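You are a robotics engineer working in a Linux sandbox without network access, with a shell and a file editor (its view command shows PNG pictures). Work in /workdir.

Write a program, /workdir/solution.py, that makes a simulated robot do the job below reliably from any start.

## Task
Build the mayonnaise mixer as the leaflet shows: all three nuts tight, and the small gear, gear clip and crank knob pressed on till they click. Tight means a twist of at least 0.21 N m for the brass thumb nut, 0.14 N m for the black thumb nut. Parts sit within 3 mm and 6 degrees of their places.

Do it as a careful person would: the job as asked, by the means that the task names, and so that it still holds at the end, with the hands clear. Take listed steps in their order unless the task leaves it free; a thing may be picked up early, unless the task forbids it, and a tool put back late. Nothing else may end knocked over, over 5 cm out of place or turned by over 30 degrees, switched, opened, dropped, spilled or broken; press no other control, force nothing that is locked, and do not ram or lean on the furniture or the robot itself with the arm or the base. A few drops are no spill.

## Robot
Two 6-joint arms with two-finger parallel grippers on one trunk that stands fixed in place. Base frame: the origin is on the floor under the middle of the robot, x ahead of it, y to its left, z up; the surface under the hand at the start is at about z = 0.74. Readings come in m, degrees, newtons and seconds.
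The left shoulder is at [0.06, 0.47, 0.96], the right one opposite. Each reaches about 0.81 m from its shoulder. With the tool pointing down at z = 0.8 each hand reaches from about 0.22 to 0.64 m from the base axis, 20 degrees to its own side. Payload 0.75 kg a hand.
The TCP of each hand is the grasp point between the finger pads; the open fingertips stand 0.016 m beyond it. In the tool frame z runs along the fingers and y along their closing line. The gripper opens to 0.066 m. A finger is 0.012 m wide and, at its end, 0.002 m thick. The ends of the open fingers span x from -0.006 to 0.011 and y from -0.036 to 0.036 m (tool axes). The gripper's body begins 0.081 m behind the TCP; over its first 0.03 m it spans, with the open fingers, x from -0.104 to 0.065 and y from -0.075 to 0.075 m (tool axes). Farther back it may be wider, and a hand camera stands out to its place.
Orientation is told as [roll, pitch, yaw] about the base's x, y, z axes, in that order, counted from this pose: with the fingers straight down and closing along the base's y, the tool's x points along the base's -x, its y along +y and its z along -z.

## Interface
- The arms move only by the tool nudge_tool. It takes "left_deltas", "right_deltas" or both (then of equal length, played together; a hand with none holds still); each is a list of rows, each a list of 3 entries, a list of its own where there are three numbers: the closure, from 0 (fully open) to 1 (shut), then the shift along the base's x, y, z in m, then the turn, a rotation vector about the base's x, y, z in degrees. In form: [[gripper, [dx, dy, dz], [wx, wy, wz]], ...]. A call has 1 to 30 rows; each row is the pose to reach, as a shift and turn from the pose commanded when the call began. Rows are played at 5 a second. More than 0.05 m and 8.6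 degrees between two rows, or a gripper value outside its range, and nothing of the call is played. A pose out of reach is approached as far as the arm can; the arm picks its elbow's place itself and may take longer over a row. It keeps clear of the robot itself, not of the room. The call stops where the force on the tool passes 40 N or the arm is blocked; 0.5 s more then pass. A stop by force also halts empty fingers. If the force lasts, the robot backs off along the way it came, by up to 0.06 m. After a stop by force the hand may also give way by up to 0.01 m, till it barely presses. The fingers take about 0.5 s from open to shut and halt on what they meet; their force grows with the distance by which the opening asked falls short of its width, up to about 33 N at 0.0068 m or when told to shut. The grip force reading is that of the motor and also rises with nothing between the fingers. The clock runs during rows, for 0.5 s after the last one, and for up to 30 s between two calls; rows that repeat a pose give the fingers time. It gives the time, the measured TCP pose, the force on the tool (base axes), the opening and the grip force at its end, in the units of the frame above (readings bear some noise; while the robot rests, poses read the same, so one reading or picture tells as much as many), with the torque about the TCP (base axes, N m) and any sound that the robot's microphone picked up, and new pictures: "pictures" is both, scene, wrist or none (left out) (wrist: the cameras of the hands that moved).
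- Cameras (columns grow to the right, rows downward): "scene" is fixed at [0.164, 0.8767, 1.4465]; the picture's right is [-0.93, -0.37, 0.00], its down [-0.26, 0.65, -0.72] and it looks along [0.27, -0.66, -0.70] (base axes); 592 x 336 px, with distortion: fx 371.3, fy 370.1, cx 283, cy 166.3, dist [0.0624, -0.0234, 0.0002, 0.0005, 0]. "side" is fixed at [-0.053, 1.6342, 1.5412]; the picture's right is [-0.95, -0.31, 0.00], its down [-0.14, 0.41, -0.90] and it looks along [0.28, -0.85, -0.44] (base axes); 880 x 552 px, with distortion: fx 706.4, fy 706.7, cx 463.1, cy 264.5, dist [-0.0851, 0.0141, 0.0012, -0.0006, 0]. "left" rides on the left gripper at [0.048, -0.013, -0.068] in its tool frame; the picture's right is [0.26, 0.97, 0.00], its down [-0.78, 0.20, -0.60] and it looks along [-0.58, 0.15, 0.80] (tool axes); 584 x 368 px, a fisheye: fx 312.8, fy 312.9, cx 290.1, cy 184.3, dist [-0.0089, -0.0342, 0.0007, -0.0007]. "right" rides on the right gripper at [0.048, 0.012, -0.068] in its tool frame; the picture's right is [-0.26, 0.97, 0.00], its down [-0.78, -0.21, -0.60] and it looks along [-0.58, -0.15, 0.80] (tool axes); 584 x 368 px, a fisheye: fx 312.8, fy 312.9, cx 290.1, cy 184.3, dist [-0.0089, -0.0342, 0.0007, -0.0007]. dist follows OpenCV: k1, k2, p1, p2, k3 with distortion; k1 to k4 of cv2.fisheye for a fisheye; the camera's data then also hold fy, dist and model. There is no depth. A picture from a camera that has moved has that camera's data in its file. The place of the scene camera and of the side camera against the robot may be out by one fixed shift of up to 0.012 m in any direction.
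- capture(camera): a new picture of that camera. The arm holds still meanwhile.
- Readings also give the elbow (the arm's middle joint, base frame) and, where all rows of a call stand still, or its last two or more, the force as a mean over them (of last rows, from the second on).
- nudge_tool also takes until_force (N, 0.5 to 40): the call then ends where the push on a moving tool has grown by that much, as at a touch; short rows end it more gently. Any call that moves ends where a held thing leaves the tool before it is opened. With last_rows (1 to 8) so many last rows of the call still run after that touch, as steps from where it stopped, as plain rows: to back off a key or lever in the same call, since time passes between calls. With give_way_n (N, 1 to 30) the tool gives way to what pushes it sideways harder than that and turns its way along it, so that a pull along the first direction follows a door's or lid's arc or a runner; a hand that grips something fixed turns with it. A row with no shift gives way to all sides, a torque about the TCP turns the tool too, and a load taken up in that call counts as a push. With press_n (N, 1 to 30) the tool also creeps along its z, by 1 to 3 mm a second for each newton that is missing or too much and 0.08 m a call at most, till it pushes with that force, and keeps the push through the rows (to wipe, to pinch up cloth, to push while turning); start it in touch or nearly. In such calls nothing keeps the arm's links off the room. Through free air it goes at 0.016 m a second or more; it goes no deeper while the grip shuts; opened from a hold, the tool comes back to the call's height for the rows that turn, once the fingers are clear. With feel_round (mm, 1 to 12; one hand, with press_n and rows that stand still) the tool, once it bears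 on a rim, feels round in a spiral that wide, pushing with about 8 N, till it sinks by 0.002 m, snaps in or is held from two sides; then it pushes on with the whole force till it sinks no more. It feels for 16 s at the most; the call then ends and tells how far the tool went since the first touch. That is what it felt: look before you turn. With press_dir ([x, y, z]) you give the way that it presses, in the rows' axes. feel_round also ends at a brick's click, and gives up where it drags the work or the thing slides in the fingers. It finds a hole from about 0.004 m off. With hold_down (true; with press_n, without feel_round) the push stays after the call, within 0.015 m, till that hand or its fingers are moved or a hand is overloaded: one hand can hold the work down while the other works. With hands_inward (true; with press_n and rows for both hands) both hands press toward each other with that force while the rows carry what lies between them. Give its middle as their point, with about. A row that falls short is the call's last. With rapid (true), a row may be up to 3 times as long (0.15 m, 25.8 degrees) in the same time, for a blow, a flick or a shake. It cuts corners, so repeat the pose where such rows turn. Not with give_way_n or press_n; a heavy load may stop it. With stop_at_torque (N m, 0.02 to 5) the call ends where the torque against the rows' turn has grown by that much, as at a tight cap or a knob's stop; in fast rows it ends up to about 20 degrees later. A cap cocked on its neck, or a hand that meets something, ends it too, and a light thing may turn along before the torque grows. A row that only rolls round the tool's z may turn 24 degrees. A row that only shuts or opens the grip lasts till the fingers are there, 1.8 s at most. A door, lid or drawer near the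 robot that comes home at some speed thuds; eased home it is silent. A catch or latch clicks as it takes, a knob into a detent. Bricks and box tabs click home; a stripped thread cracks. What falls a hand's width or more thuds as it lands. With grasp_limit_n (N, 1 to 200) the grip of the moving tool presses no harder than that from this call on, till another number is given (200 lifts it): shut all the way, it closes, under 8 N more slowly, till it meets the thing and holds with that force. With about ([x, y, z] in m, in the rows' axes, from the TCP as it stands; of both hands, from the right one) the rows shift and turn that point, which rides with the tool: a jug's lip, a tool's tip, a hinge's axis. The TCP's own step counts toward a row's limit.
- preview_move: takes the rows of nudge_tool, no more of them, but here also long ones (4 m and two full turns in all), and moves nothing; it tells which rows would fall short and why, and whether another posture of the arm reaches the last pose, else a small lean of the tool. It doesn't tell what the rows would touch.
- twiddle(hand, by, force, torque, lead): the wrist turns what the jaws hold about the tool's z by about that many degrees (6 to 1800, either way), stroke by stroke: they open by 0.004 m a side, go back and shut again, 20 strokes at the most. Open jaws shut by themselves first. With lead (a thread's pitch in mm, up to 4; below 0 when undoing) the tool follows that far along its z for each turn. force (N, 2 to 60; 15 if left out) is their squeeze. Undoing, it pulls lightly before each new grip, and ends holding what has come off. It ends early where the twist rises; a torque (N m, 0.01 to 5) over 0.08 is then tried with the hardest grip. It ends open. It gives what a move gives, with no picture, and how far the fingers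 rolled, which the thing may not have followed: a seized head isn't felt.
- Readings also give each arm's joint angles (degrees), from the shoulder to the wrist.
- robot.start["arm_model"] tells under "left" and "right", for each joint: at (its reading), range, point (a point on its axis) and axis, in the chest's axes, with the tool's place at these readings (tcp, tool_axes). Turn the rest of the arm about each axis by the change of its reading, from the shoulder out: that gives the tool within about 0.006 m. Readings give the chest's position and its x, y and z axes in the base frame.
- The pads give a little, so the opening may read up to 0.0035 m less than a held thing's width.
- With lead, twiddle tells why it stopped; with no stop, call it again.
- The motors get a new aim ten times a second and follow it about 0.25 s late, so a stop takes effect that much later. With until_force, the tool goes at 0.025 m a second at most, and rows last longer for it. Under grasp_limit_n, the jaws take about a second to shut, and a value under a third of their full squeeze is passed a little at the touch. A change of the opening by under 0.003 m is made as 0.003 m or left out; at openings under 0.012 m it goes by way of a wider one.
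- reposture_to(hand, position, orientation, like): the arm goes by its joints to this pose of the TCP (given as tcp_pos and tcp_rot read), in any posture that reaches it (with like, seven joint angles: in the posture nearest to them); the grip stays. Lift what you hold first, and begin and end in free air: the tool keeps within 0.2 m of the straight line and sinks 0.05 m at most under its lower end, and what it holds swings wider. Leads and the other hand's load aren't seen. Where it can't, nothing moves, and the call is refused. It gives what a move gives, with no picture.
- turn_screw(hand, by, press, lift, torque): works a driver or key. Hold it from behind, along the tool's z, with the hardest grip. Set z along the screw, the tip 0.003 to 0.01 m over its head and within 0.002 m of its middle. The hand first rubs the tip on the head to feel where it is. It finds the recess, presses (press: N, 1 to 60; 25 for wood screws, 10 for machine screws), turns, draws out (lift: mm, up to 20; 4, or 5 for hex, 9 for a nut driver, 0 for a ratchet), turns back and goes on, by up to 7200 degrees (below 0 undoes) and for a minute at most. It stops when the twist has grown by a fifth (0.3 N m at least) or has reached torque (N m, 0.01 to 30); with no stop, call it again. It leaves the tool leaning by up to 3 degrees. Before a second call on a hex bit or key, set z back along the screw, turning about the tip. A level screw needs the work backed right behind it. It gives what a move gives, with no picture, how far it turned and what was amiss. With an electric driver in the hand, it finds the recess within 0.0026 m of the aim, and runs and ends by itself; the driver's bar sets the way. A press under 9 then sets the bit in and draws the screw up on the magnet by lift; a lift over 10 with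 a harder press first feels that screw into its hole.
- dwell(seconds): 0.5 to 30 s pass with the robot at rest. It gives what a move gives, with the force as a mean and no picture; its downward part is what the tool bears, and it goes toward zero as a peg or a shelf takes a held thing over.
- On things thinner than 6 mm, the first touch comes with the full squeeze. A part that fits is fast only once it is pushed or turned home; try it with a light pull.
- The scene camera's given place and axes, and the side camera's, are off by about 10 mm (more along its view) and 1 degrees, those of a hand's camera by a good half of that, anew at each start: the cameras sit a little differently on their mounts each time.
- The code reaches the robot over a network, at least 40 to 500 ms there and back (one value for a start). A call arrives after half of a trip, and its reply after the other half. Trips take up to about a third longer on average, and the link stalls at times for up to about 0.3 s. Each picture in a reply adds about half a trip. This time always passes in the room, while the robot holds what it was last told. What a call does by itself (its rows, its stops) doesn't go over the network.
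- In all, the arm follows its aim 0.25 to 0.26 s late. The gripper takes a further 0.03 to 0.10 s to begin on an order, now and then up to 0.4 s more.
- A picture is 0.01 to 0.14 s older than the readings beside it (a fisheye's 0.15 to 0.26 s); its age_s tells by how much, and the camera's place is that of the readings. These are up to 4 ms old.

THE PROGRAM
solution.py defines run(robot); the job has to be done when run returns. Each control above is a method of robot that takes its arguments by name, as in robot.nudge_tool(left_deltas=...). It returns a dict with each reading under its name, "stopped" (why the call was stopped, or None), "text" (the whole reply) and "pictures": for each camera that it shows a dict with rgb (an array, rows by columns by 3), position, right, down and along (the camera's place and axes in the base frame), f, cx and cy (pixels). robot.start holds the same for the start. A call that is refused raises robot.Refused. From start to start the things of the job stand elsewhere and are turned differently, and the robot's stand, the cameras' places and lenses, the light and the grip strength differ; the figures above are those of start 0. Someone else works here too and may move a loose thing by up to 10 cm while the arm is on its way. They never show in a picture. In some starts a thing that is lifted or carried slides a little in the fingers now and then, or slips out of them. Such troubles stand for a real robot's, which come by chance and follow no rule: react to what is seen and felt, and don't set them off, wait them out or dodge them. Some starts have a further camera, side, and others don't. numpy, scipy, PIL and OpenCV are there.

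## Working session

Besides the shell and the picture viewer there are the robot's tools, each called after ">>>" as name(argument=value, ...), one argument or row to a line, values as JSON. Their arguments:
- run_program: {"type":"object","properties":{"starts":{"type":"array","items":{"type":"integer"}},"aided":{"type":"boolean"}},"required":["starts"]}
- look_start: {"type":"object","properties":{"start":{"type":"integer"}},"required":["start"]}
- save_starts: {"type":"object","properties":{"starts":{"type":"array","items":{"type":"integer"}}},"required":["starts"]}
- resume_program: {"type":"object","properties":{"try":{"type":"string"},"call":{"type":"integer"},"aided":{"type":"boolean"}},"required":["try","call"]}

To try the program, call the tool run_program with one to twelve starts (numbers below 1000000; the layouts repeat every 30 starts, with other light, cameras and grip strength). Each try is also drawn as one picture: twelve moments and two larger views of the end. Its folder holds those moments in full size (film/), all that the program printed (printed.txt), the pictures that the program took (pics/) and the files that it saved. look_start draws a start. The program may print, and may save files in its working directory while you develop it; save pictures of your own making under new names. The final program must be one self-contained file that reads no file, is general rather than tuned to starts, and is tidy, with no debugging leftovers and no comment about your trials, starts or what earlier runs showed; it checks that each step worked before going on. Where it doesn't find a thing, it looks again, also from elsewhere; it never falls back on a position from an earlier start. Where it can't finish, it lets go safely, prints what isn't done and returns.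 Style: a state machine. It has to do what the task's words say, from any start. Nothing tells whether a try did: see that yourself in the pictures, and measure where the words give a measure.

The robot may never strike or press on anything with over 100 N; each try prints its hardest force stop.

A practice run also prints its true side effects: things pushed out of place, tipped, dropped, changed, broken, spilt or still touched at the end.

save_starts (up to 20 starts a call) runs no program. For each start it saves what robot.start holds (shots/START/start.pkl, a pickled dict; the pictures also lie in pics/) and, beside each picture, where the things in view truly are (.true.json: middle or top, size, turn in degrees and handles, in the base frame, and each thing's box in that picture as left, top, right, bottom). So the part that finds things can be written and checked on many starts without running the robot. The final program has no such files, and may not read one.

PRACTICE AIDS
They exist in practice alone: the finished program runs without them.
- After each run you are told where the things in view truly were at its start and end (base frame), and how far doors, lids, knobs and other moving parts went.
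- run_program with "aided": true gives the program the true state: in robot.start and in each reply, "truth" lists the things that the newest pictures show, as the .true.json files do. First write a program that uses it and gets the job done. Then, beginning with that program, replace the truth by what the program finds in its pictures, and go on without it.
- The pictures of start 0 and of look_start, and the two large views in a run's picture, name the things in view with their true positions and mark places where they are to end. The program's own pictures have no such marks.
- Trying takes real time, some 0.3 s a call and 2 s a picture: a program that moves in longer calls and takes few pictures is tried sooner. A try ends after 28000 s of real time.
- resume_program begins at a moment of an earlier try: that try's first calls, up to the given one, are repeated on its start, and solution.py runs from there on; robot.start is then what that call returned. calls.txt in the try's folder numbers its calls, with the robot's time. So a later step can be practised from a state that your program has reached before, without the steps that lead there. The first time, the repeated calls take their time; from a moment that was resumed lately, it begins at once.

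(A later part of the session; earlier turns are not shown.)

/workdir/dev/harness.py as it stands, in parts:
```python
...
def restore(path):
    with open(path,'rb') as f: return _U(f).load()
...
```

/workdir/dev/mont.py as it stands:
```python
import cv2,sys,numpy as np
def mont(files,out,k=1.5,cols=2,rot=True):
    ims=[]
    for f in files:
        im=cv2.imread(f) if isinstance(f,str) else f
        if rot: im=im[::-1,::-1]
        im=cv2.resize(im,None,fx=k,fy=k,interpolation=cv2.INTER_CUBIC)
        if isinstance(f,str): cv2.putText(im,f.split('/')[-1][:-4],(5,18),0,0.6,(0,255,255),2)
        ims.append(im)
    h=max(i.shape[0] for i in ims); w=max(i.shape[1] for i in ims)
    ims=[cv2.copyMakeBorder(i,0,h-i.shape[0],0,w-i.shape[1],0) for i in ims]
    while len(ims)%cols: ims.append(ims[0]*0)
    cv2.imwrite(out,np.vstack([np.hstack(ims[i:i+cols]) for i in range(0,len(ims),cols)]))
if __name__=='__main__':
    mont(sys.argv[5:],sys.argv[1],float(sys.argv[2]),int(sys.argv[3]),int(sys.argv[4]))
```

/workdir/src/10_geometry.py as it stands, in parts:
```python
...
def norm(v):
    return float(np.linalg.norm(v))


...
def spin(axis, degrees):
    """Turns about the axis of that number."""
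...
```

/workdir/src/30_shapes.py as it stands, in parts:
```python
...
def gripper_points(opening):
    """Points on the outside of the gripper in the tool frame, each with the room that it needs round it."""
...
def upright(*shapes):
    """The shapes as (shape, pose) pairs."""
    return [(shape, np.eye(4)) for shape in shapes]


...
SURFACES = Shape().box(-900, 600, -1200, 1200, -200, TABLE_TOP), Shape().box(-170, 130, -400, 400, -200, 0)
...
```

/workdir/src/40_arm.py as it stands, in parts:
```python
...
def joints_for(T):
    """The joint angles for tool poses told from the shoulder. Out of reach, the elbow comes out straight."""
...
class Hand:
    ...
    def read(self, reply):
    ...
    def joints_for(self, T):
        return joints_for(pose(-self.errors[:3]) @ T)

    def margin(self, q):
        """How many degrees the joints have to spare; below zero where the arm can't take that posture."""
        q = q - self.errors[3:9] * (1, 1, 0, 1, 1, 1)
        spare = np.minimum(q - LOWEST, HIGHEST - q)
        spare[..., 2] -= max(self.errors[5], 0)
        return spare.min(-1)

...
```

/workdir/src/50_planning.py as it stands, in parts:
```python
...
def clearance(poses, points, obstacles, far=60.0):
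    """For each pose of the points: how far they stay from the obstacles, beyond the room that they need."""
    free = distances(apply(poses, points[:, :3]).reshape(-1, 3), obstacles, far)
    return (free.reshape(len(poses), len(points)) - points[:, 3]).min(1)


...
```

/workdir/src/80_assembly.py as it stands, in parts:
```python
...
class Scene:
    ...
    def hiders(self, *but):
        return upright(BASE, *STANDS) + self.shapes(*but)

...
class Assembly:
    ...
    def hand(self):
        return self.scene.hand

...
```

View /workdir/runs/024_start50/film.png

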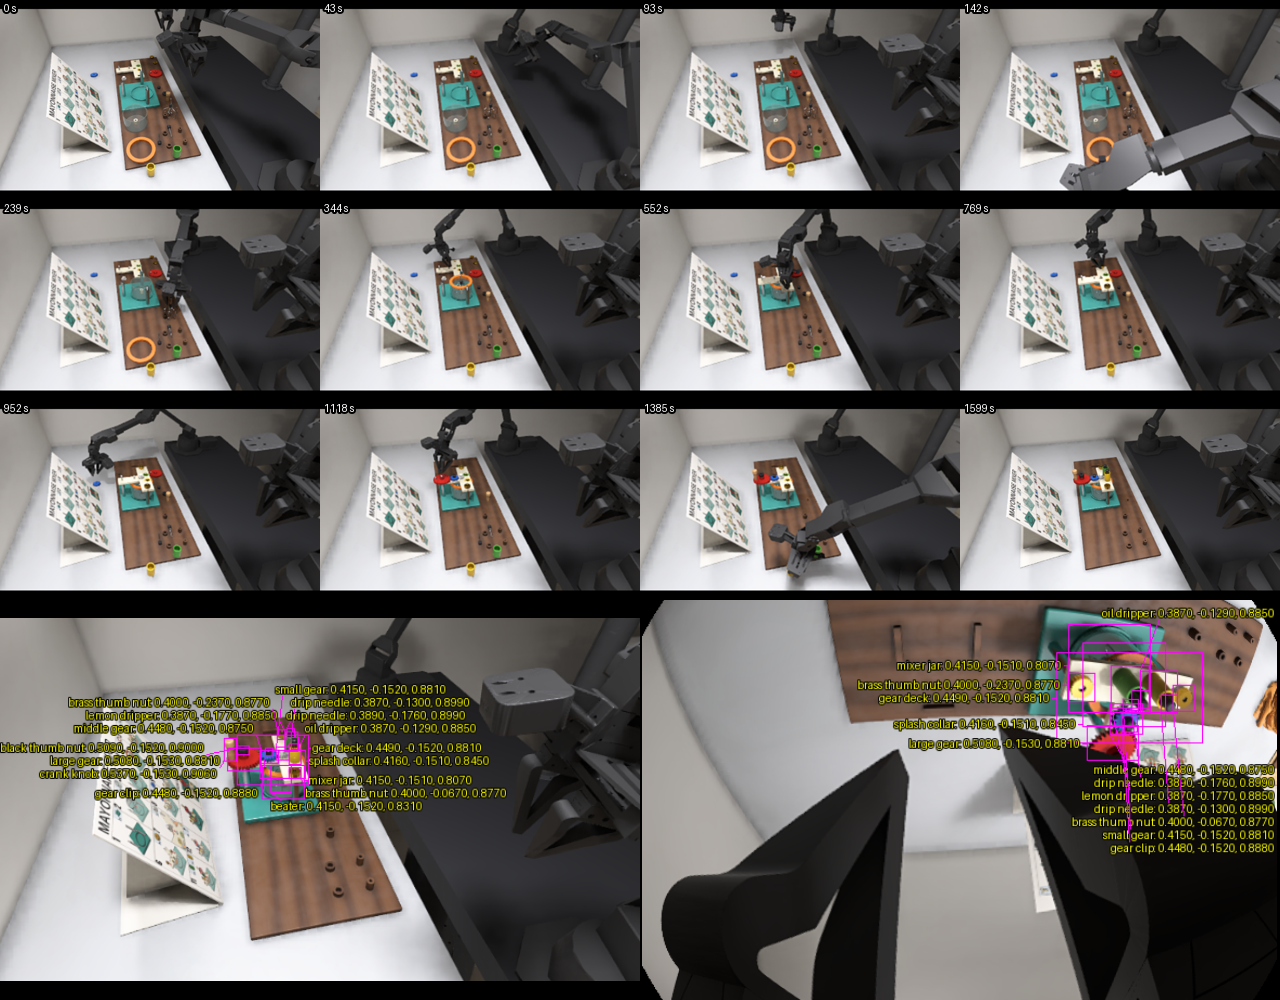

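```bash
cd /workdir; for s in 50 60 61 62 67; do echo == $s; grep -E "stroke|last bit|SETBACK" runs/024_start$s/log.txt | awk '/stroke /{ if ($6+0<2000 && $0 !~ /first/ && $0 !~ /stopped/) next} {print}' | sed 's/cpu[0-9]*//' | cut -c1-130; done
```

```text
== 50
[143 408s ] first stroke -160 330 130.0 8.19
[149 420s ] strokes right 0 330
[185 554s ] stroke 291.83 2069.31 [ 0.3   0.25 -0.14] 0.1 30.2 None  [-31.0, 130.0]
[190 568s ] stroke 34.26 2103.57 [ 0.36  0.4  -0.79] 0.11 30.1 None  [-66.0, 130.0]
[195 578s ] stroke 34.76 2138.33 [-0.28  0.08  0.1 ] 0.12 30.2 None  [-102.0, 130.0]
[200 590s ] stroke 34.69 2173.02 [-0.04  0.29 -0.8 ] 0.15 29.6 None  [-136.0, 130.0]
[205 599s ] stroke 34.43 2207.44 [-1.44  0.28  0.58] 0.18 30.3 None  [-166.0, 130.0]
[209 611s ] stroke 33.55 2241.0 [ 0.45  0.32 -0.52] 0.41 29.4 None  [168.0, 130.0]
[214 617s ] stroke 4.52 2245.52 [1.24 0.65 0.47] -0.19 30.2 stopped in row 4  [167.0, 130.0]
[219 624s ] stroke 4.62 2250.14 [ 0.04 -0.04 -0.34] -0.23 29.7 stopped in row 4  [167.0, 130.0]
[220 625s ] last bit 0.54  [164.0, 130.0]
[237 666s ] first stroke -175 330 145.0 7.8
[243 680s ] strokes right 10 335
[275 813s ] stroke 252.05 2069.34 [ 0.39 -0.26 -0.3 ] 0.15 30.0 None  [164.0, -97.0]
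[280 826s ] stroke 34.38 2103.73 [-0.27  0.13  0.13] 0.16 30.0 None  [164.0, -130.0]
[285 838s ] stroke 34.43 2138.16 [-0.28 -0.06 -0.09] 0.16 30.1 None  [164.0, -164.0]
[289 848s ] stroke 34.28 2172.44 [-0.26  0.04 -0.4 ] 0.16 30.3 None  [164.0, 161.0]
[293 857s ] stroke 15.84 2188.28 [ 0.13 -0.1   0.48] -0.03 30.1 stopped in row 1  [164.0, 144.0]
[297 864s ] stroke 17.1 2205.38 [-0.84 -0.26 -1.39] -0.04 30.5 stopped in row 1  [164.0, 142.0]
[301 871s ] stroke 14.73 2220.11 [-1.06 -0.23 -0.82] -0.09 29.8 stopped in row 9  [165.0, 142.0]
[302 872s ] last bit 0.44  [165.0, 142.0]
[331 936s ] SETBACK the middle gear is not where it was
[412 1121s ] first stroke -250 205 95.0 7.27
[418 1134s ] strokes right 0 330
[455 1272s ] stroke 326.95 2069.55 [ 0.11 -0.85  0.81] 0.15 29.4 None  [-8.0]
[459 1286s ] stroke 33.99 2103.54 [-0.1   0.1  -0.55] 0.14 30.2 None  [-42.0]
[463 1296s ] stroke 34.1 2137.65 [ 0.39  0.3  -0.43] 0.21 29.6 None  [-76.0]
[468 1306s ] stroke 34.39 2172.03 [ 1.7  -0.41  0.65] 0.28 29.8 None  [-97.0]
[472 1312s ] stroke 12.92 2184.96 [-1.38 -0.14 -0.74] -0.05 30.4 stopped in row 8  [-97.0]
[478 1321s ] stroke 11.58 2196.53 [-0.26 -0.2  -0.85] -0.04 30.1 stopped in row 7  [-97.0]
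[479 1323s ] last bit 0.54  [-97.0]
== 60
[165 443s ] first stroke -340 45 25.0 8.0
[172 460s ] strokes left 10 335
[204 584s ] stroke 334.58 2032.98 [-0.45  0.49 -0.55] 0.1 23.8 None  [14.0, 66.0]
[208 594s ] stroke 36.43 2069.41 [0.28 0.52 0.02] 0.16 23.9 None  [-21.0, 66.0]
[213 604s ] stroke 34.61 2104.02 [0.31 1.24 0.04] 0.1 23.8 None  [-54.0, 66.0]
[217 612s ] stroke 34.32 2138.35 [ 0.04  0.49 -0.96] 0.13 24.2 None  [-88.0, 66.0]
[222 621s ] stroke 34.91 2173.26 [ 0.11 -0.05  1.67] 0.08 24.7 None  [-123.0, 66.0]
[227 631s ] stroke 23.49 2196.75 [ 0.05  0.88 -0.31] -0.2 23.7 stopped in row 1  [-146.0, 66.0]
[232 640s ] stroke 19.65 2216.4 [-0.02 -0.26  1.4 ] -0.19 22.4 stopped in row 1  [-148.0, 66.0]
[237 650s ] stroke 34.72 2251.13 [ 0.17 -4.3   0.81] 0.18 23.8 None  [-150.0, 66.0]
[241 658s ] stroke 22.1 2273.23 [ 0.43  0.51 -0.61] -0.29 24.2 stopped in row 1  [-150.0, 66.0]
[247 670s ] stroke 34.04 2307.28 [ 0.24  2.34 -1.53] 0.29 24.1 None  [-150.0, 66.0]
[252 680s ] stroke 22.71 2329.99 [ 0.38 -0.01 -0.34] -0.26 22.7 stopped in row 1  [-151.0, 66.0]
[257 690s ] stroke 25.31 2355.29 [ 0.51 -1.92 -0.99] -0.07 24.3 stopped in row 1  [-151.0, 66.0]
[262 700s ] stroke 34.04 2389.34 [ 0.25 -3.6   1.06] 0.35 24.0 None  [-151.0, 66.0]
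[266 710s ] stroke 26.07 2415.41 [ 0.67 -2.17 -0.05] -0.19 23.0 stopped in row 1  [-152.0, 66.0]
[271 719s ] stroke 25.34 2440.75 [ 0.6  -2.44  1.62] -0.08 23.9 stopped in row 1  [-152.0, 66.0]
[276 729s ] stroke 25.53 2466.28 [ 0.18 -0.47  0.44] -0.15 24.3 stopped in row 1  [-152.0, 66.0]
[282 738s ] stroke 23.34 2489.62 [-0.13 -0.49 -0.54] -0.14 23.9 stopped in row 1  [-152.0, 66.0]
[288 750s ] stroke 34.36 2523.98 [-0.32 -4.5   2.09] 0.38 24.1 None  [-152.0, 66.0]
[293 761s ] stroke 26.87 2550.85 [-0.18 -0.33  1.07] -0.14 23.7 stopped in row 1  [-153.0, 66.0]
[299 772s ] stroke 34.4 2585.25 [-0.47 -1.65 -1.21] 0.33 23.9 None  [-153.0, 66.0]
[300 774s ] SETBACK the brass nut does not get tight
[303 781s ] strokes left 0 330
[309 790s ] stroke 2.11 2587.36 [ 1.02 -0.82  3.84] -0.23 23.8 stopped in row 3  [-153.0, 66.0]
[314 800s ] stroke 33.84 2621.2 [ 0.5  -3.54  0.81] 0.48 23.8 None  [-153.0, 66.0]
[320 811s ] stroke 33.97 2655.17 [ 0.58 -0.05 -0.59] 0.35 24.0 None  [-154.0, 66.0]
[321 812s ] SETBACK the brass nut does not get tight
[324 821s ] strokes left 0 330
[329 830s ] stroke 3.8 2658.97 [ 1.37 -2.81  1.8 ] -0.15 24.0 stopped in row 3  [-154.0, 66.0]
[333 835s ] stroke 0.64 2659.62 [-0.39  0.61 -1.9 ] -0.24 23.7 stopped in row 3  [-154.0, 66.0]
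[334 836s ] last bit 0.34  [-154.0, 66.0]
[356 894s ] first stroke -280 160 80.0 8.55
[362 906s ] strokes right -20 165
[418 1074s ] stroke 164.61 2054.09 [-1.22  1.27 -1.07] 0.2 23.7 None  [-154.0, -46.0]
[422 1080s ] stroke 15.31 2069.41 [ 0.12 -0.41  0.67] 0.19 24.0 None  [-154.0, -62.0]
[426 1090s ] stroke 34.25 2103.66 [-0.25  0.25 -0.93] 0.18 24.0 None  [-154.0, -97.0]
[431 1102s ] stroke 34.5 2138.15 [-0.17 -0.    1.2 ] 0.15 24.3 None  [-154.0, -131.0]
[436 1114s ] stroke 31.35 2169.51 [-0.34  0.39  0.05] -0.46 23.6 stopped in row 1  [-154.0, -156.0]
[441 1120s ] stroke 3.77 2173.28 [-0.77  0.71 -0.98] -0.22 24.0 stopped in row 3  [-154.0, -157.0]
[442 1121s ] last bit 0.59  [-154.0, -160.0]
[547 1351s ] SETBACK the large gear does not go home
[581 1425s ] first stroke -310 90 40.0 8.83
[587 1438s ] strokes left -36 90
[701 1643s ] stroke 89.8 2013.06 [0.92 0.33 0.8 ] 0.12 24.3 None  [147.0]
[705 1650s ] stroke 56.49 2069.55 [ 0.57  1.35 -0.2 ] 0.08 24.3 None  [89.0]
[709 1658s ] stroke 34.58 2104.13 [1.16 0.56 0.84] 0.09 24.1 None  [53.0]
[714 1670s ] stroke 34.74 2138.87 [1.27 0.51 1.73] 0.28 23.7 None  [17.0]
[720 1679s ] stroke 12.57 2151.44 [-1.23  1.25 -3.99] -0.12 24.1 stopped in row 7  [8.0]
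[725 1688s ] stroke 15.93 2167.37 [0.57 1.26 2.06] -0.08 24.3 stopped in row 1  [5.0]
[731 1694s ] stroke 1.6 2168.97 [ 1.32  0.86 -0.23] -0.36 23.9 stopped in row 3  [5.0]
[732 1695s ] last bit 0.3  [4.0]
== 61
[149 397s ] first stroke -320 75 35.0 7.78
[155 408s ] strokes left -28 120
[235 578s ] stroke 117.05 2070.05 [-0.39 -0.37  1.2 ] 0.13 30.7 None  [-117.0, -180.0]
[239 590s ] stroke 34.45 2104.5 [0.37 0.04 0.23] 0.13 31.2 None  [-152.0, -180.0]
[245 598s ] stroke 35.0 2139.51 [-0.25 -0.02  0.12] 0.14 31.2 None  [173.0, -180.0]
[249 608s ] stroke 34.65 2174.16 [ 0.03  0.   -0.33] 0.22 31.3 None  [145.0, -180.0]
[255 616s ] stroke 6.81 2180.97 [-0.49  0.05 -0.77] -0.29 30.7 stopped in row 5  [144.0, -180.0]
[260 622s ] stroke 12.33 2193.3 [0.28 0.2  1.52] -0.23 30.9 stopped in row 7  [140.0, -180.0]
[261 624s ] last bit 0.51  [137.0, -180.0]
[279 660s ] first stroke -240 235 115.0 7.46
[285 672s ] strokes right 0 330
[324 796s ] stroke 305.88 2069.41 [ 0.53  0.12 -0.33] 0.1 30.1 None  [137.0, -24.0]
[328 808s ] stroke 34.36 2103.77 [ 0.47 -0.24 -0.82] 0.12 30.0 None  [137.0, -55.0]
[333 818s ] stroke 34.93 2138.71 [0.26 0.14 0.39] 0.08 30.5 None  [137.0, -85.0]
[338 828s ] stroke 34.58 2173.29 [ 0.87 -0.33  1.32] 0.33 31.0 None  [137.0, -113.0]
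[344 837s ] stroke 12.73 2186.02 [ 0.43 -0.16 -0.23] -0.1 31.4 stopped in row 9  [137.0, -118.0]
[348 842s ] stroke 12.86 2198.88 [-1.28 -0.57 -1.01] -0.09 31.2 stopped in row 8  [137.0, -118.0]
[349 843s ] last bit 0.4  [137.0, -118.0]
[488 1112s ] first stroke -335 65 40.0 8.54
[494 1124s ] strokes right -44 65
[652 1356s ] stroke 66.23 2064.76 [  9.5  -13.03  -0.93] 0.11 30.9 None  [-153.0]
[657 1367s ] stroke 35.83 2100.59 [ 7.46 -7.99  0.1 ] 0.08 30.7 None  [180.0]
[662 1377s ] stroke 35.86 2136.45 [ 8.74 -9.11  1.34] 0.1 31.1 None  [150.0]
[666 1381s ] SETBACK the fingers missed the black nut
[670 1391s ] strokes right -44 80
[676 1409s ] stroke 35.45 2171.9 [ 0.51 -1.01 -1.9 ] 0.07 30.7 None  [115.0]
[682 1418s ] stroke 34.98 2206.88 [ 1.18 -0.32  1.6 ] 0.07 30.8 None  [81.0]
[686 1428s ] stroke 35.04 2241.91 [ 0.86 -0.67  1.1 ] 0.05 31.0 None  [47.0]
[690 1436s ] stroke 34.58 2276.49 [ 0.78 -0.8   0.55] 0.06 30.8 None  [13.0]
[694 1446s ] stroke 34.48 2310.97 [ 0.75 -0.93  0.96] 0.19 31.1 None  [-23.0]
[700 1457s ] stroke 35.2 2346.17 [ 1.07 -0.88  4.22] 0.17 31.4 None  [-38.0]
[706 1464s ] stroke 9.33 2355.5 [ 0.08 -0.71 -7.16] -0.2 30.7 stopped in row 7  [-38.0]
[711 1470s ] stroke 5.81 2361.31 [ 0.32 -0.17  2.85] 0.1 30.9 stopped in row 4  [-38.0]
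[712 1471s ] last bit 0.55  [-38.0]
[743 1544s ] SETBACK the oil dripper is not where it was
[767 1598s ] SETBACK the lemon dripper is not where it was
[795 1660s ] SETBACK the needle is not where it was
[836 1761s ] SETBACK the needle is not where it was
== 62
[134 375s ] SETBACK the right hand did not get through (stopped in row 7 (right hand): the held thing left the tool; the commanded
[142 396s ] SETBACK there is no way to take the brass nut
[144 401s ] SETBACK there is no way to take the brass nut
[146 407s ] SETBACK there is no way to take the brass nut
[148 412s ] SETBACK there is no way to take the brass nut
[150 418s ] SETBACK there is no way to take the brass nut
[152 426s ] SETBACK the brass nut is not where it was
[166 455s ] SETBACK the right arm did not get through (stopped in row 5 (right hand): the held thing left the tool; the commanded 
[183 496s ] first stroke -230 270 140.0 6.94
[189 511s ] strokes right 0 330
[222 646s ] stroke 281.66 2069.27 [ 0.65 -0.57 -0.56] 0.17 32.9 None  [167.0, -4.0]
[226 660s ] stroke 34.25 2103.53 [-0.25  0.54 -0.94] 0.09 32.9 None  [132.0, -4.0]
[230 668s ] stroke 34.32 2137.85 [-0.63  0.42  0.58] 0.09 33.3 None  [97.0, -4.0]
[234 679s ] stroke 33.89 2171.74 [-0.1   0.28 -0.56] 0.39 32.9 None  [67.0, -4.0]
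[238 686s ] stroke 10.51 2182.25 [0.85 0.29 0.24] -0.19 33.2 stopped in row 7  [64.0, -4.0]
[243 694s ] stroke 34.95 2217.2 [ 7.15 -1.27  1.83] 0.38 33.1 None  [61.0, -4.0]
[248 702s ] stroke 11.83 2229.03 [-1.25 -0.16 -0.65] -0.04 33.0 stopped in row 8  [61.0, -4.0]
[254 714s ] stroke 34.26 2263.28 [ 6.11 -1.11  2.27] 0.4 33.2 None  [60.0, -4.0]
[260 727s ] stroke 34.4 2297.68 [ 0.09  0.27 -2.52] 0.17 33.0 None  [60.0, -4.0]
[264 735s ] stroke 16.07 2313.75 [ 2.03  0.46 -0.01] -0.1 33.2 stopped in row 1  [60.0, -4.0]
[270 746s ] stroke 34.4 2348.15 [ 0.26  0.05 -0.8 ] 0.19 32.6 None  [59.0, -4.0]
[274 754s ] stroke 15.59 2363.74 [ 1.82  0.48 -0.31] -0.1 31.1 stopped in row 9  [59.0, -4.0]
[280 764s ] stroke 18.28 2382.02 [2.65 0.45 2.79] -0.07 33.0 stopped in row 1  [59.0, -4.0]
[286 775s ] stroke 34.26 2416.28 [ 1.53  0.09 -0.31] 0.19 32.6 None  [58.0, -4.0]
[292 787s ] stroke 34.57 2450.85 [ 1.8  -0.01 -1.42] 0.19 33.2 None  [58.0, -4.0]
[297 795s ] stroke 16.8 2467.65 [0.92 0.12 0.82] -0.17 32.9 stopped in row 1  [58.0, -4.0]
[303 808s ] stroke 34.29 2501.94 [-0.31  0.27 -1.83] 0.25 32.1 None  [58.0, -4.0]
[309 820s ] stroke 34.72 2536.65 [ 6.25 -1.07 -0.61] 0.26 29.5 None  [57.0, -4.0]
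[313 827s ] stroke 16.55 2553.2 [-0.39 -0.07  0.02] -0.02 30.9 stopped in row 1  [57.0, -4.0]
[318 835s ] stroke 15.52 2568.72 [-0.68 -0.14  1.48] -0.13 32.9 stopped in row 9  [57.0, -4.0]
[323 842s ] stroke 14.97 2583.69 [0.91 0.09 0.53] -0.06 32.9 stopped in row 9  [57.0, -4.0]
[324 844s ] last bit 0.55  [57.0, -4.0]
[425 1069s ] first stroke -315 75 30.0 7.88
[431 1081s ] strokes right -44 75
[540 1258s ] SETBACK the fingers missed the black nut
[544 1268s ] strokes right -44 90
[568 1317s ] stroke 88.92 2056.25 [ 2.78 -0.57  0.89] 0.15 32.8 None  [-21.0]
[572 1322s ] stroke 13.05 2069.3 [ 0.77 -0.14  1.06] 0.07 33.2 None  [-31.0]
[576 1329s ] stroke 34.67 2103.97 [ 1.22 -0.09  1.61] 0.12 32.8 None  [-65.0]
[582 1343s ] stroke 34.82 2138.79 [ 0.17 -1.43 -5.1 ] 0.11 32.7 None  [-101.0]
[586 1352s ] stroke 34.55 2173.34 [ 1.23 -0.41 -0.46] 0.11 32.4 None  [-137.0]
[591 1361s ] stroke 35.45 2208.79 [ 1.49 -0.51 -1.25] 0.07 33.3 None  [-174.0]
[597 1371s ] stroke 35.12 2243.91 [1.81 0.01 3.69] 0.15 33.4 None  [150.0]
[601 1379s ] stroke 34.66 2278.57 [ 1.44 -0.24  0.61] 0.11 32.7 None  [118.0]
[605 1390s ] stroke 34.52 2313.09 [ 1.61 -0.3   0.95] 0.11 32.7 None  [83.0]
[609 1397s ] stroke 34.51 2347.6 [ 1.49 -0.6   0.72] 0.13 33.3 None  [48.0]
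[613 1406s ] stroke 35.38 2382.97 [1.83 0.29 0.96] 0.11 32.5 None  [11.0]
[618 1417s ] stroke 34.5 2417.47 [ 1.58 -0.06 -0.38] 0.16 32.4 None  [-23.0]
[623 1428s ] stroke 28.07 2445.54 [ 0.57 -1.   -1.64] -0.27 32.3 stopped in row 1  [-49.0]
[629 1435s ] stroke 1.1 2446.64 [ 0.1   0.11 -0.45] -0.21 33.4 stopped in row 3  [-49.0]
[630 1436s ] last bit 0.49  [-49.0]
[657 1504s ] SETBACK the oil dripper is not where it was
[703 1615s ] SETBACK the needle is not where it was
[731 1700s ] SETBACK the needle is not where it was
== 67
[143 377s ] first stroke -275 160 75.0 6.37
[149 389s ] strokes left -20 160
[207 540s ] stroke 77.1 2069.35 [ 0.01 -0.3  -1.43] 0.06 32.7 None  [68.0, 159.0]
[211 550s ] stroke 34.3 2103.66 [ 0.34 -0.17  0.85] 0.11 33.0 None  [33.0, 159.0]
[217 562s ] stroke 34.55 2138.2 [-0.68  0.41 -1.9 ] 0.16 33.2 None  [-4.0, 159.0]
[221 572s ] stroke 34.19 2172.39 [ 0.44  0.44 -0.48] 0.31 33.2 None  [-38.0, 159.0]
[226 579s ] stroke 6.95 2179.34 [-0.02  0.82 -0.21] -0.18 32.8 stopped in row 5  [-42.0, 159.0]
[232 588s ] stroke 34.76 2214.11 [ 0.21  0.12 -2.13] 0.22 33.2 None  [-48.0, 159.0]
[238 598s ] stroke 34.77 2248.87 [-0.1   0.29 -1.95] 0.3 32.5 None  [-50.0, 159.0]
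[244 607s ] stroke 19.36 2268.24 [-1.49 -0.08 -2.22] -0.13 32.9 stopped in row 1  [-50.0, 159.0]
[249 615s ] stroke 16.65 2284.89 [ 1.25  0.86 -1.56] -0.29 32.5 stopped in row 1  [-50.0, 159.0]
[255 626s ] stroke 34.53 2319.42 [ 0.79  0.37 -1.29] 0.27 32.9 None  [-51.0, 159.0]
[261 636s ] stroke 20.85 2340.27 [-2.56 -1.36  7.39] 0.02 31.9 stopped in row 1  [-51.0, 159.0]
[267 647s ] stroke 34.89 2375.16 [ 1.38 -0.11  3.44] 0.28 32.9 None  [-51.0, 159.0]
[273 654s ] stroke 10.91 2386.07 [ 0.3  -0.79 12.58] 0.03 23.0 stopped in row 6  [-51.0, 159.0]
[279 662s ] stroke 19.4 2405.47 [ 1.16 -0.28 -2.09] -0.13 32.7 stopped in row 1  [-51.0, 159.0]
[285 672s ] stroke 34.6 2440.07 [ 0.97 -0.35 -2.15] 0.33 32.7 None  [-51.0, 159.0]
[289 680s ] stroke 18.72 2458.79 [-1.88 -1.04 -0.13] -0.24 32.6 stopped in row 1  [-51.0, 159.0]
[295 690s ] stroke 27.38 2486.17 [-4.33 -0.95 -1.91] -0.1 31.8 stopped in row 1  [-52.0, 159.0]
[301 699s ] stroke 19.47 2505.65 [ 3.49  1.34 -2.32] -0.06 31.1 stopped in row 1  [-52.0, 159.0]
[306 707s ] stroke 19.21 2524.85 [0.78 0.29 1.75] -0.24 32.9 stopped in row 1  [-52.0, 159.0]
[312 716s ] stroke 19.55 2544.41 [ 0.67  0.62 -1.98] -0.08 32.7 stopped in row 1  [-52.0, 159.0]
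[318 725s ] stroke 19.73 2564.13 [ 0.29  0.38 -2.45] -0.11 33.0 stopped in row 1  [-52.0, 159.0]
[323 734s ] stroke 34.45 2598.59 [ 0.56  0.33 -1.4 ] 0.32 32.7 None  [-52.0, 159.0]
[324 735s ] SETBACK the brass nut does not get tight
[327 742s ] strokes left -20 165
[331 753s ] stroke 19.22 2617.81 [-0.43  0.39 -0.28] -0.17 32.6 stopped in row 1  [-52.0, 159.0]
[336 759s ] stroke 1.38 2619.19 [0.18 0.31 0.47] -0.24 32.8 stopped in row 3  [-52.0, 159.0]
[337 760s ] last bit 0.31  [-52.0, 159.0]
[355 799s ] first stroke -295 140 75.0 8.39
[361 811s ] strokes right -20 140
[423 973s ] stroke 139.75 2029.38 [ 0.27 -1.13  0.75] 0.17 32.9 None  [-52.0, 64.0]
[427 980s ] stroke 39.95 2069.33 [-0.34 -1.02 -1.47] 0.15 32.6 None  [-52.0, 24.0]
[431 991s ] stroke 34.32 2103.64 [-0.16  0.29  0.91] 0.19 33.0 None  [-52.0, -10.0]
[435 1001s ] stroke 34.63 2138.27 [ 0.33  0.63 -0.6 ] 0.16 33.3 None  [-52.0, -48.0]
[439 1010s ] stroke 22.31 2160.58 [-0.24 -1.28 -0.37] -0.16 32.2 stopped in row 1  [-52.0, -73.0]
[445 1023s ] stroke 34.14 2194.72 [ 0.01 -0.08 -1.96] 0.49 33.1 None  [-52.0, -79.0]
[449 1027s ] stroke 1.36 2196.08 [ 0.   -0.58  0.09] -0.24 32.8 stopped in row 3  [-52.0, -79.0]
[455 1038s ] stroke 27.84 2223.91 [-0.5   0.27 -2.24] -0.16 31.9 stopped in row 1  [-52.0, -79.0]
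[460 1043s ] stroke 1.17 2225.09 [-0.85  0.6   3.38] -0.25 32.7 stopped in row 3  [-52.0, -79.0]
[461 1045s ] last bit 0.47  [-52.0, -79.0]
[567 1272s ] SETBACK the large gear is not in its place
[617 1413s ] SETBACK the black nut does not go on
[626 1430s ] first stroke -20 20 0.0 8.63
[631 1440s ] strokes left 0 0
[631 1440s ] SETBACK there is no room to turn the black nut
[633 1447s ] strokes left 0 0
[633 1447s ] SETBACK there is no room to turn the black nut
[635 1454s ] strokes left 0 0
[635 1454s ] SETBACK there is no room to turn the black nut
[637 1459s ] strokes left 0 0
[637 1459s ] SETBACK there is no room to turn the black nut
[639 1466s ] strokes left 0 0
[639 1466s ] SETBACK there is no room to turn the black nut
[650 1496s ] SETBACK the fingers missed the knob
```

```bash
cd /workdir; sed -n '/STATE look_at_part black nut/,/STATE look_at_part knob/p' runs/024_start61/log.txt | grep -v "STATE turn_nut" | sed 's/cpu[0-9]*//' | cut -c1-140 | head -70; sed -n '/STATE look_at_part knob/,$p' runs/024_start61/log.txt | grep -E "mixer|spot|SETBACK|claim" | sed 's/cpu[0-9]*//' | cut -c1-140
```

```text
[467 1067s ] STATE look_at_part black nut
[469 1074s ] spot black nut 0.64 330 [ 1.1  -1.3  -0.11] 2.31 -0.43
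[469 1074s ] spot knob 0.67 300 [0.02 2.89 3.44] 0.66 3.34
[469 1074s ] STATE plan_move black nut
[469 1074s ] plan right 3.92 least 1.34 1.76 lean -44 [ 0.   0.  10.5] 40.6
[469 1074s ] STATE take_part black nut
[470 1080s ] last look 0.65 197 [-0.33 -0.47 -0.08 -0.77  0.62 -0.  ]
[477 1087s ] gripped 25.3 26.6 [-3.28  1.08 -2.27  0.34  0.34 -0.38] 31.1
[478 1089s ] in hand 0.55 155 25.3 [-0.66 -0.19 -1.16 -0.74  1.11  1.26]
[478 1089s ] STATE carry_part black nut
[480 1094s ] in hand 0.64 156 25.3 [-0.01 -0.04  0.27  0.16 -0.24 -0.29]
[480 1094s ] parent 0.71 32 [ 0.16 -1.19 -0.18  0.11  0.09 -0.13]
[480 1094s ] STATE fit_part black nut
[484 1099s ] aimed [ 0.83  0.49 12.92 -1.5   0.41 -0.09]
[485 1100s ] entering 0 -0.91 [0.18 0.24]
[486 1101s ] entering 2 -0.66 [-0.05  0.08]
[487 1107s ] entering 3.5 -0.86 [-0.03  0.1 ]
[488 1112s ] entering 5 -1.46 [-0.01 -0.11]
[488 1112s ] STATE start_nut black nut
[488 1112s ] first stroke -335 65 40.0 8.54
[492 1118s ] STATE check_part black nut
[494 1124s ] mixer 0.91 442 [-0.52 -1.27  0.67 -0.09  0.31 -0.19]
[494 1124s ] crank 0.71 1.66 1.7
[494 1124s ] CHECK black nut 0.73 342 [0.05 0.4  5.9 ] 1.88 TRUE [ 95   0 156] z [148 163] tilt 0
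[494 1124s ] STATE reach_for_nut black nut
[494 1124s ] strokes right -44 65
[495 1131s ] nut 0.77 [ 0.79  0.92  1.18 -0.77  0.59  0.  ]
[500 1139s ] stroke 65.16 105.16 [ 0.17 -1.1  -0.3 ] 0.11 31.2 None  [-133.0]
[506 1147s ] stroke 64.88 170.04 [ 0.63 -1.02 -0.68] 0.1 30.9 None  [165.0]
[512 1155s ] stroke 65.42 235.46 [-0.38 -0.71 -0.96] 0.1 30.8 None  [102.0]
[517 1162s ] stroke 65.21 300.67 [-0.18 -0.86 -0.03] 0.09 31.6 None  [39.0]
[523 1171s ] stroke 65.21 365.89 [ 1.47 -0.79  2.92] 0.11 31.1 None  [-26.0]
[527 1178s ] stroke 64.51 430.4 [ 1.41 -0.9   2.34] 0.12 30.7 None  [-91.0]
[531 1184s ] stroke 65.13 495.52 [ 0.73 -0.76  0.76] 0.09 30.9 None  [-157.0]
[535 1190s ] stroke 64.82 560.34 [ 0.97 -1.07  1.78] 0.1 31.0 None  [141.0]
[539 1196s ] stroke 64.5 624.84 [ 1.64 -1.54  1.3 ] 0.08 31.4 None  [82.0]
[543 1202s ] stroke 64.94 689.77 [ 1.24 -1.92  0.52] 0.13 30.7 None  [19.0]
[549 1210s ] stroke 65.05 754.82 [ 0.16 -1.76 -1.57] 0.09 30.7 None  [-39.0]
[555 1218s ] stroke 65.06 819.88 [ 2.   -1.53  1.08] 0.1 30.9 None  [-98.0]
[561 1225s ] stroke 65.35 885.23 [ 1.51 -1.77  3.02] 0.09 30.7 None  [-161.0]
[567 1233s ] stroke 65.36 950.59 [ 1.85 -2.07 -2.79] 0.06 31.0 None  [139.0]
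[573 1241s ] stroke 65.54 1016.13 [ 2.86 -2.76  6.2 ] 0.08 30.6 None  [80.0]
[579 1248s ] stroke 65.08 1081.2 [ 2.68 -2.9   3.79] 0.12 31.0 None  [21.0]
[584 1256s ] stroke 65.09 1146.29 [ 3.13 -3.04  1.21] 0.08 30.3 None  [-38.0]
[588 1262s ] stroke 65.08 1211.37 [ 3.91 -3.58  1.54] 0.09 31.1 None  [-98.0]
[592 1269s ] stroke 64.6 1275.97 [ 3.69 -4.49  0.65] 0.07 31.0 None  [-159.0]
[597 1276s ] stroke 65.6 1341.56 [ 4.67 -4.57  0.48] 0.09 31.2 None  [141.0]
[602 1283s ] stroke 65.46 1407.02 [ 4.   -5.06 -0.91] 0.08 31.1 None  [79.0]
[608 1290s ] stroke 65.59 1472.61 [ 5.61 -5.44  2.14] 0.07 31.4 None  [21.0]
[614 1298s ] stroke 65.55 1538.16 [ 6.01 -5.88  3.78] 0.07 31.5 None  [-32.0]
[618 1304s ] stroke 65.44 1603.59 [ 5.08 -6.24  1.18] 0.07 31.1 None  [-96.0]
[622 1310s ] stroke 65.53 1669.12 [ 6.45 -6.86  0.92] 0.04 30.7 None  [-160.0]
[627 1318s ] stroke 65.9 1735.02 [ 6.68 -7.47 -0.86] 0.07 31.2 None  [139.0]
[632 1325s ] stroke 65.81 1800.83 [ 6.54 -8.78  0.36] 0.07 30.8 None  [80.0]
[636 1332s ] stroke 65.66 1866.48 [ 6.58 -8.75  2.2 ] 0.07 31.0 None  [22.0]
[640 1338s ] stroke 66.09 1932.58 [ 7.28 -9.07  1.63] 0.05 31.0 None  [-37.0]
[646 1348s ] stroke 65.95 1998.53 [  6.96 -11.51  -9.12] 0.08 31.1 None  [-98.0]
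[652 1356s ] stroke 66.23 2064.76 [  9.5  -13.03  -0.93] 0.11 30.9 None  [-153.0]
[657 1367s ] stroke 35.83 2100.59 [ 7.46 -7.99  0.1 ] 0.08 30.7 None  [180.0]
[662 1377s ] stroke 35.86 2136.45 [ 8.74 -9.11  1.34] 0.1 31.1 None  [150.0]
[666 1381s ] SETBACK the fingers missed the black nut
[666 1381s ] STATE recover black nut
[668 1384s ] STATE choose_part black nut
[668 1384s ] STATE check_part black nut
[670 1391s ] mixer 0.73 537 [-1.46 -7.8   2.13  0.04  0.19 -4.75]
[670 1391s ] crank 0.71 -45.14 1.66
[670 1391s ] CHECK black nut 0.76 339 [-0.25 -0.22 -1.29] 2.27 TRUE [ 92 -66 149] z [141 156] tilt 0
[670 1391s ] STATE reach_for_nut black nut
[670 1391s ] strokes right -44 80
[671 1398s ] nut 0.73 [ 0.46  1.86  2.11 -0.21  0.66  0.  ]
[718 1489s ] spot knob 0.58 424 [-11.36  -5.48  -2.42] 1.03 0.87
[740 1532s ] mixer 0.88 356 [ 0.13 -1.07  0.39  0.02  0.08 -0.38]
[743 1544s ] spot oil dripper 0.11 411 [ -8.43  -3.65 -18.72] 83.54 -3.7
[743 1544s ] SETBACK the oil dripper is not where it was
[747 1556s ] claim oil dripper 0.87 [-110.24  390.23   32.2 ] True
[749 1561s ] spot oil dripper 0.81 453 [-0.19  0.22 -1.93] 0.08 -1.94
[765 1592s ] mixer 0.85 604 [ 0.49  1.83  0.8  -0.15  0.08 -0.07]
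[767 1598s ] spot lemon dripper 0.03 382 [-16.89   7.07 -23.6 ] 82.71 -8.67
[767 1598s ] SETBACK the lemon dripper is not where it was
[771 1608s ] claim lemon dripper 0.75 [-156.8   296.51   32.2 ] True
[773 1613s ] spot lemon dripper 0.78 452 [-0.19 -0.16 -1.81] 0.4 -1.85
[793 1653s ] mixer 0.84 353 [-0.44 -0.58  0.48 -0.2   0.06  0.08]
[795 1660s ] spot needle 0.06 390 [-13.48  13.06  12.06] 66.93 7.51
[795 1660s ] SETBACK the needle is not where it was
[799 1671s ] claim needle 0.62 [-53.47 354.52   8.35] True
[799 1671s ] claim needle 0.61 [-42.62 268.31   8.22] False
[799 1671s ] claim needle 0.29 [-146.52  388.66    9.62] False
[799 1671s ] claim needle 0.25 [113.71 187.54   7.83] False
[799 1671s ] claim needle 0.23 [ 94.22 346.7    0.99] False
[801 1686s ] spot needle 0.54 361 [-0.22  0.34 -1.28] 84.78 -1.19
[815 1713s ] spot needle 0.71 260 [ 0.15  0.77 -1.44] 83.54 -0.86
[834 1754s ] mixer 0.86 383 [-0.12 -0.73  1.01 -0.02  0.02  0.1 ]
[836 1761s ] spot needle 0.25 357 [-16.1    4.63  12.93] 67.1 -0.93
[836 1761s ] SETBACK the needle is not where it was
[840 1771s ] claim needle 0.55 [-43.17 268.98  10.57] True
[840 1771s ] claim needle 0.32 [ 99.81 359.46   9.16] False
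[840 1771s ] claim needle 0.22 [ 99.96 281.38   0.55] False
[840 1771s ] claim needle 0.22 [102.98 228.98   3.23] False
[840 1771s ] claim needle 0.21 [ 94.55 306.1   13.79] False
[842 1784s ] spot needle 0.55 316 [ 0.59 -0.33 -2.03] 85.89 0.51
[860 1813s ] spot needle 0.51 261 [-1.24 -0.36 -0.96] 82.93 -0.64
[884 1861s ] mixer 0.88 264 [ 0.22 -0.69  0.67 -0.05  0.16 -0.  ]
```

```bash
cd /workdir; export OMP_NUM_THREADS=1 OPENBLAS_NUM_THREADS=1; cat > dev/t.py <<'E'
exec(open('/workdir/dev/lib.py').read())
def ck(run,state,name):
    for l in open(f'runs/{run}/log.txt'):
        if f'STATE {state} {name}' in l: return restore(f'runs/{run}/ck/{l[1:].split()[0]}.pkl')[0]
job=ck('024_start61','reach_for_nut','black nut'); sc=job.scene; th=job.thing; hand=sc.hands[1]; hand.errors[3:9]=0
def stroke(hand,centre,G,opening,obs,qmin):
    ways=-np.arange(0,360,5); tools=centre@spin(2,ways)@G; q=hand.joints_for(tools)
    ok=(hand.margin(q)>2)&(q[:,2]>qmin)&(q[:,4]>22)
    ok[ok]=clearance(tools[ok],gripper_points(opening),obs,14.)>1.5
    g=np.tile(ok&np.roll(ok,-1)&(np.abs(np.roll(q,-1,0)-q).max(1)<16),2)
    return 5*max(np.argmin(g[k:]) for k in range(len(ways)))
for O in [(465,48),(465,-2),(515,-52),(515,-2),(565,-2),(533,-27),(483,-27)]:
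    hand.errors[:3]=np.array([60,-470 if O[1]<0 else 470,960])-(*O,752)
    if O[1]>0: hand.errors[1]*=-1
    print(O,norm(hand.errors[:2]-(93.8,0)).round())
    obs=upright(*SURFACES)+sc.hiders(th)
    for qmin in (32,38,45,55):
        best={}
        for g in th.part.grips:
            if g.opening>g.width+10 and 20<=abs(g.lean)<=100: best[g.lean]=max(best.get(g.lean,0),stroke(hand,th.pose,g.pose,g.opening,obs,qmin))
        print('  ',qmin,{k:int(v) for k,v in sorted(best.items()) if v})
E
python3 dev/t.py
```

```text
Traceback (most recent call last):
  File "/workdir/dev/t.py", line 15, in <module>
    print(O,norm(hand.errors[:2]-(93.8,0)).round())
            ^^^^^^^^^^^^^^^^^^^^^^^^^^^^^^^^^^^^
AttributeError: 'float' object has no attribute 'round'
```

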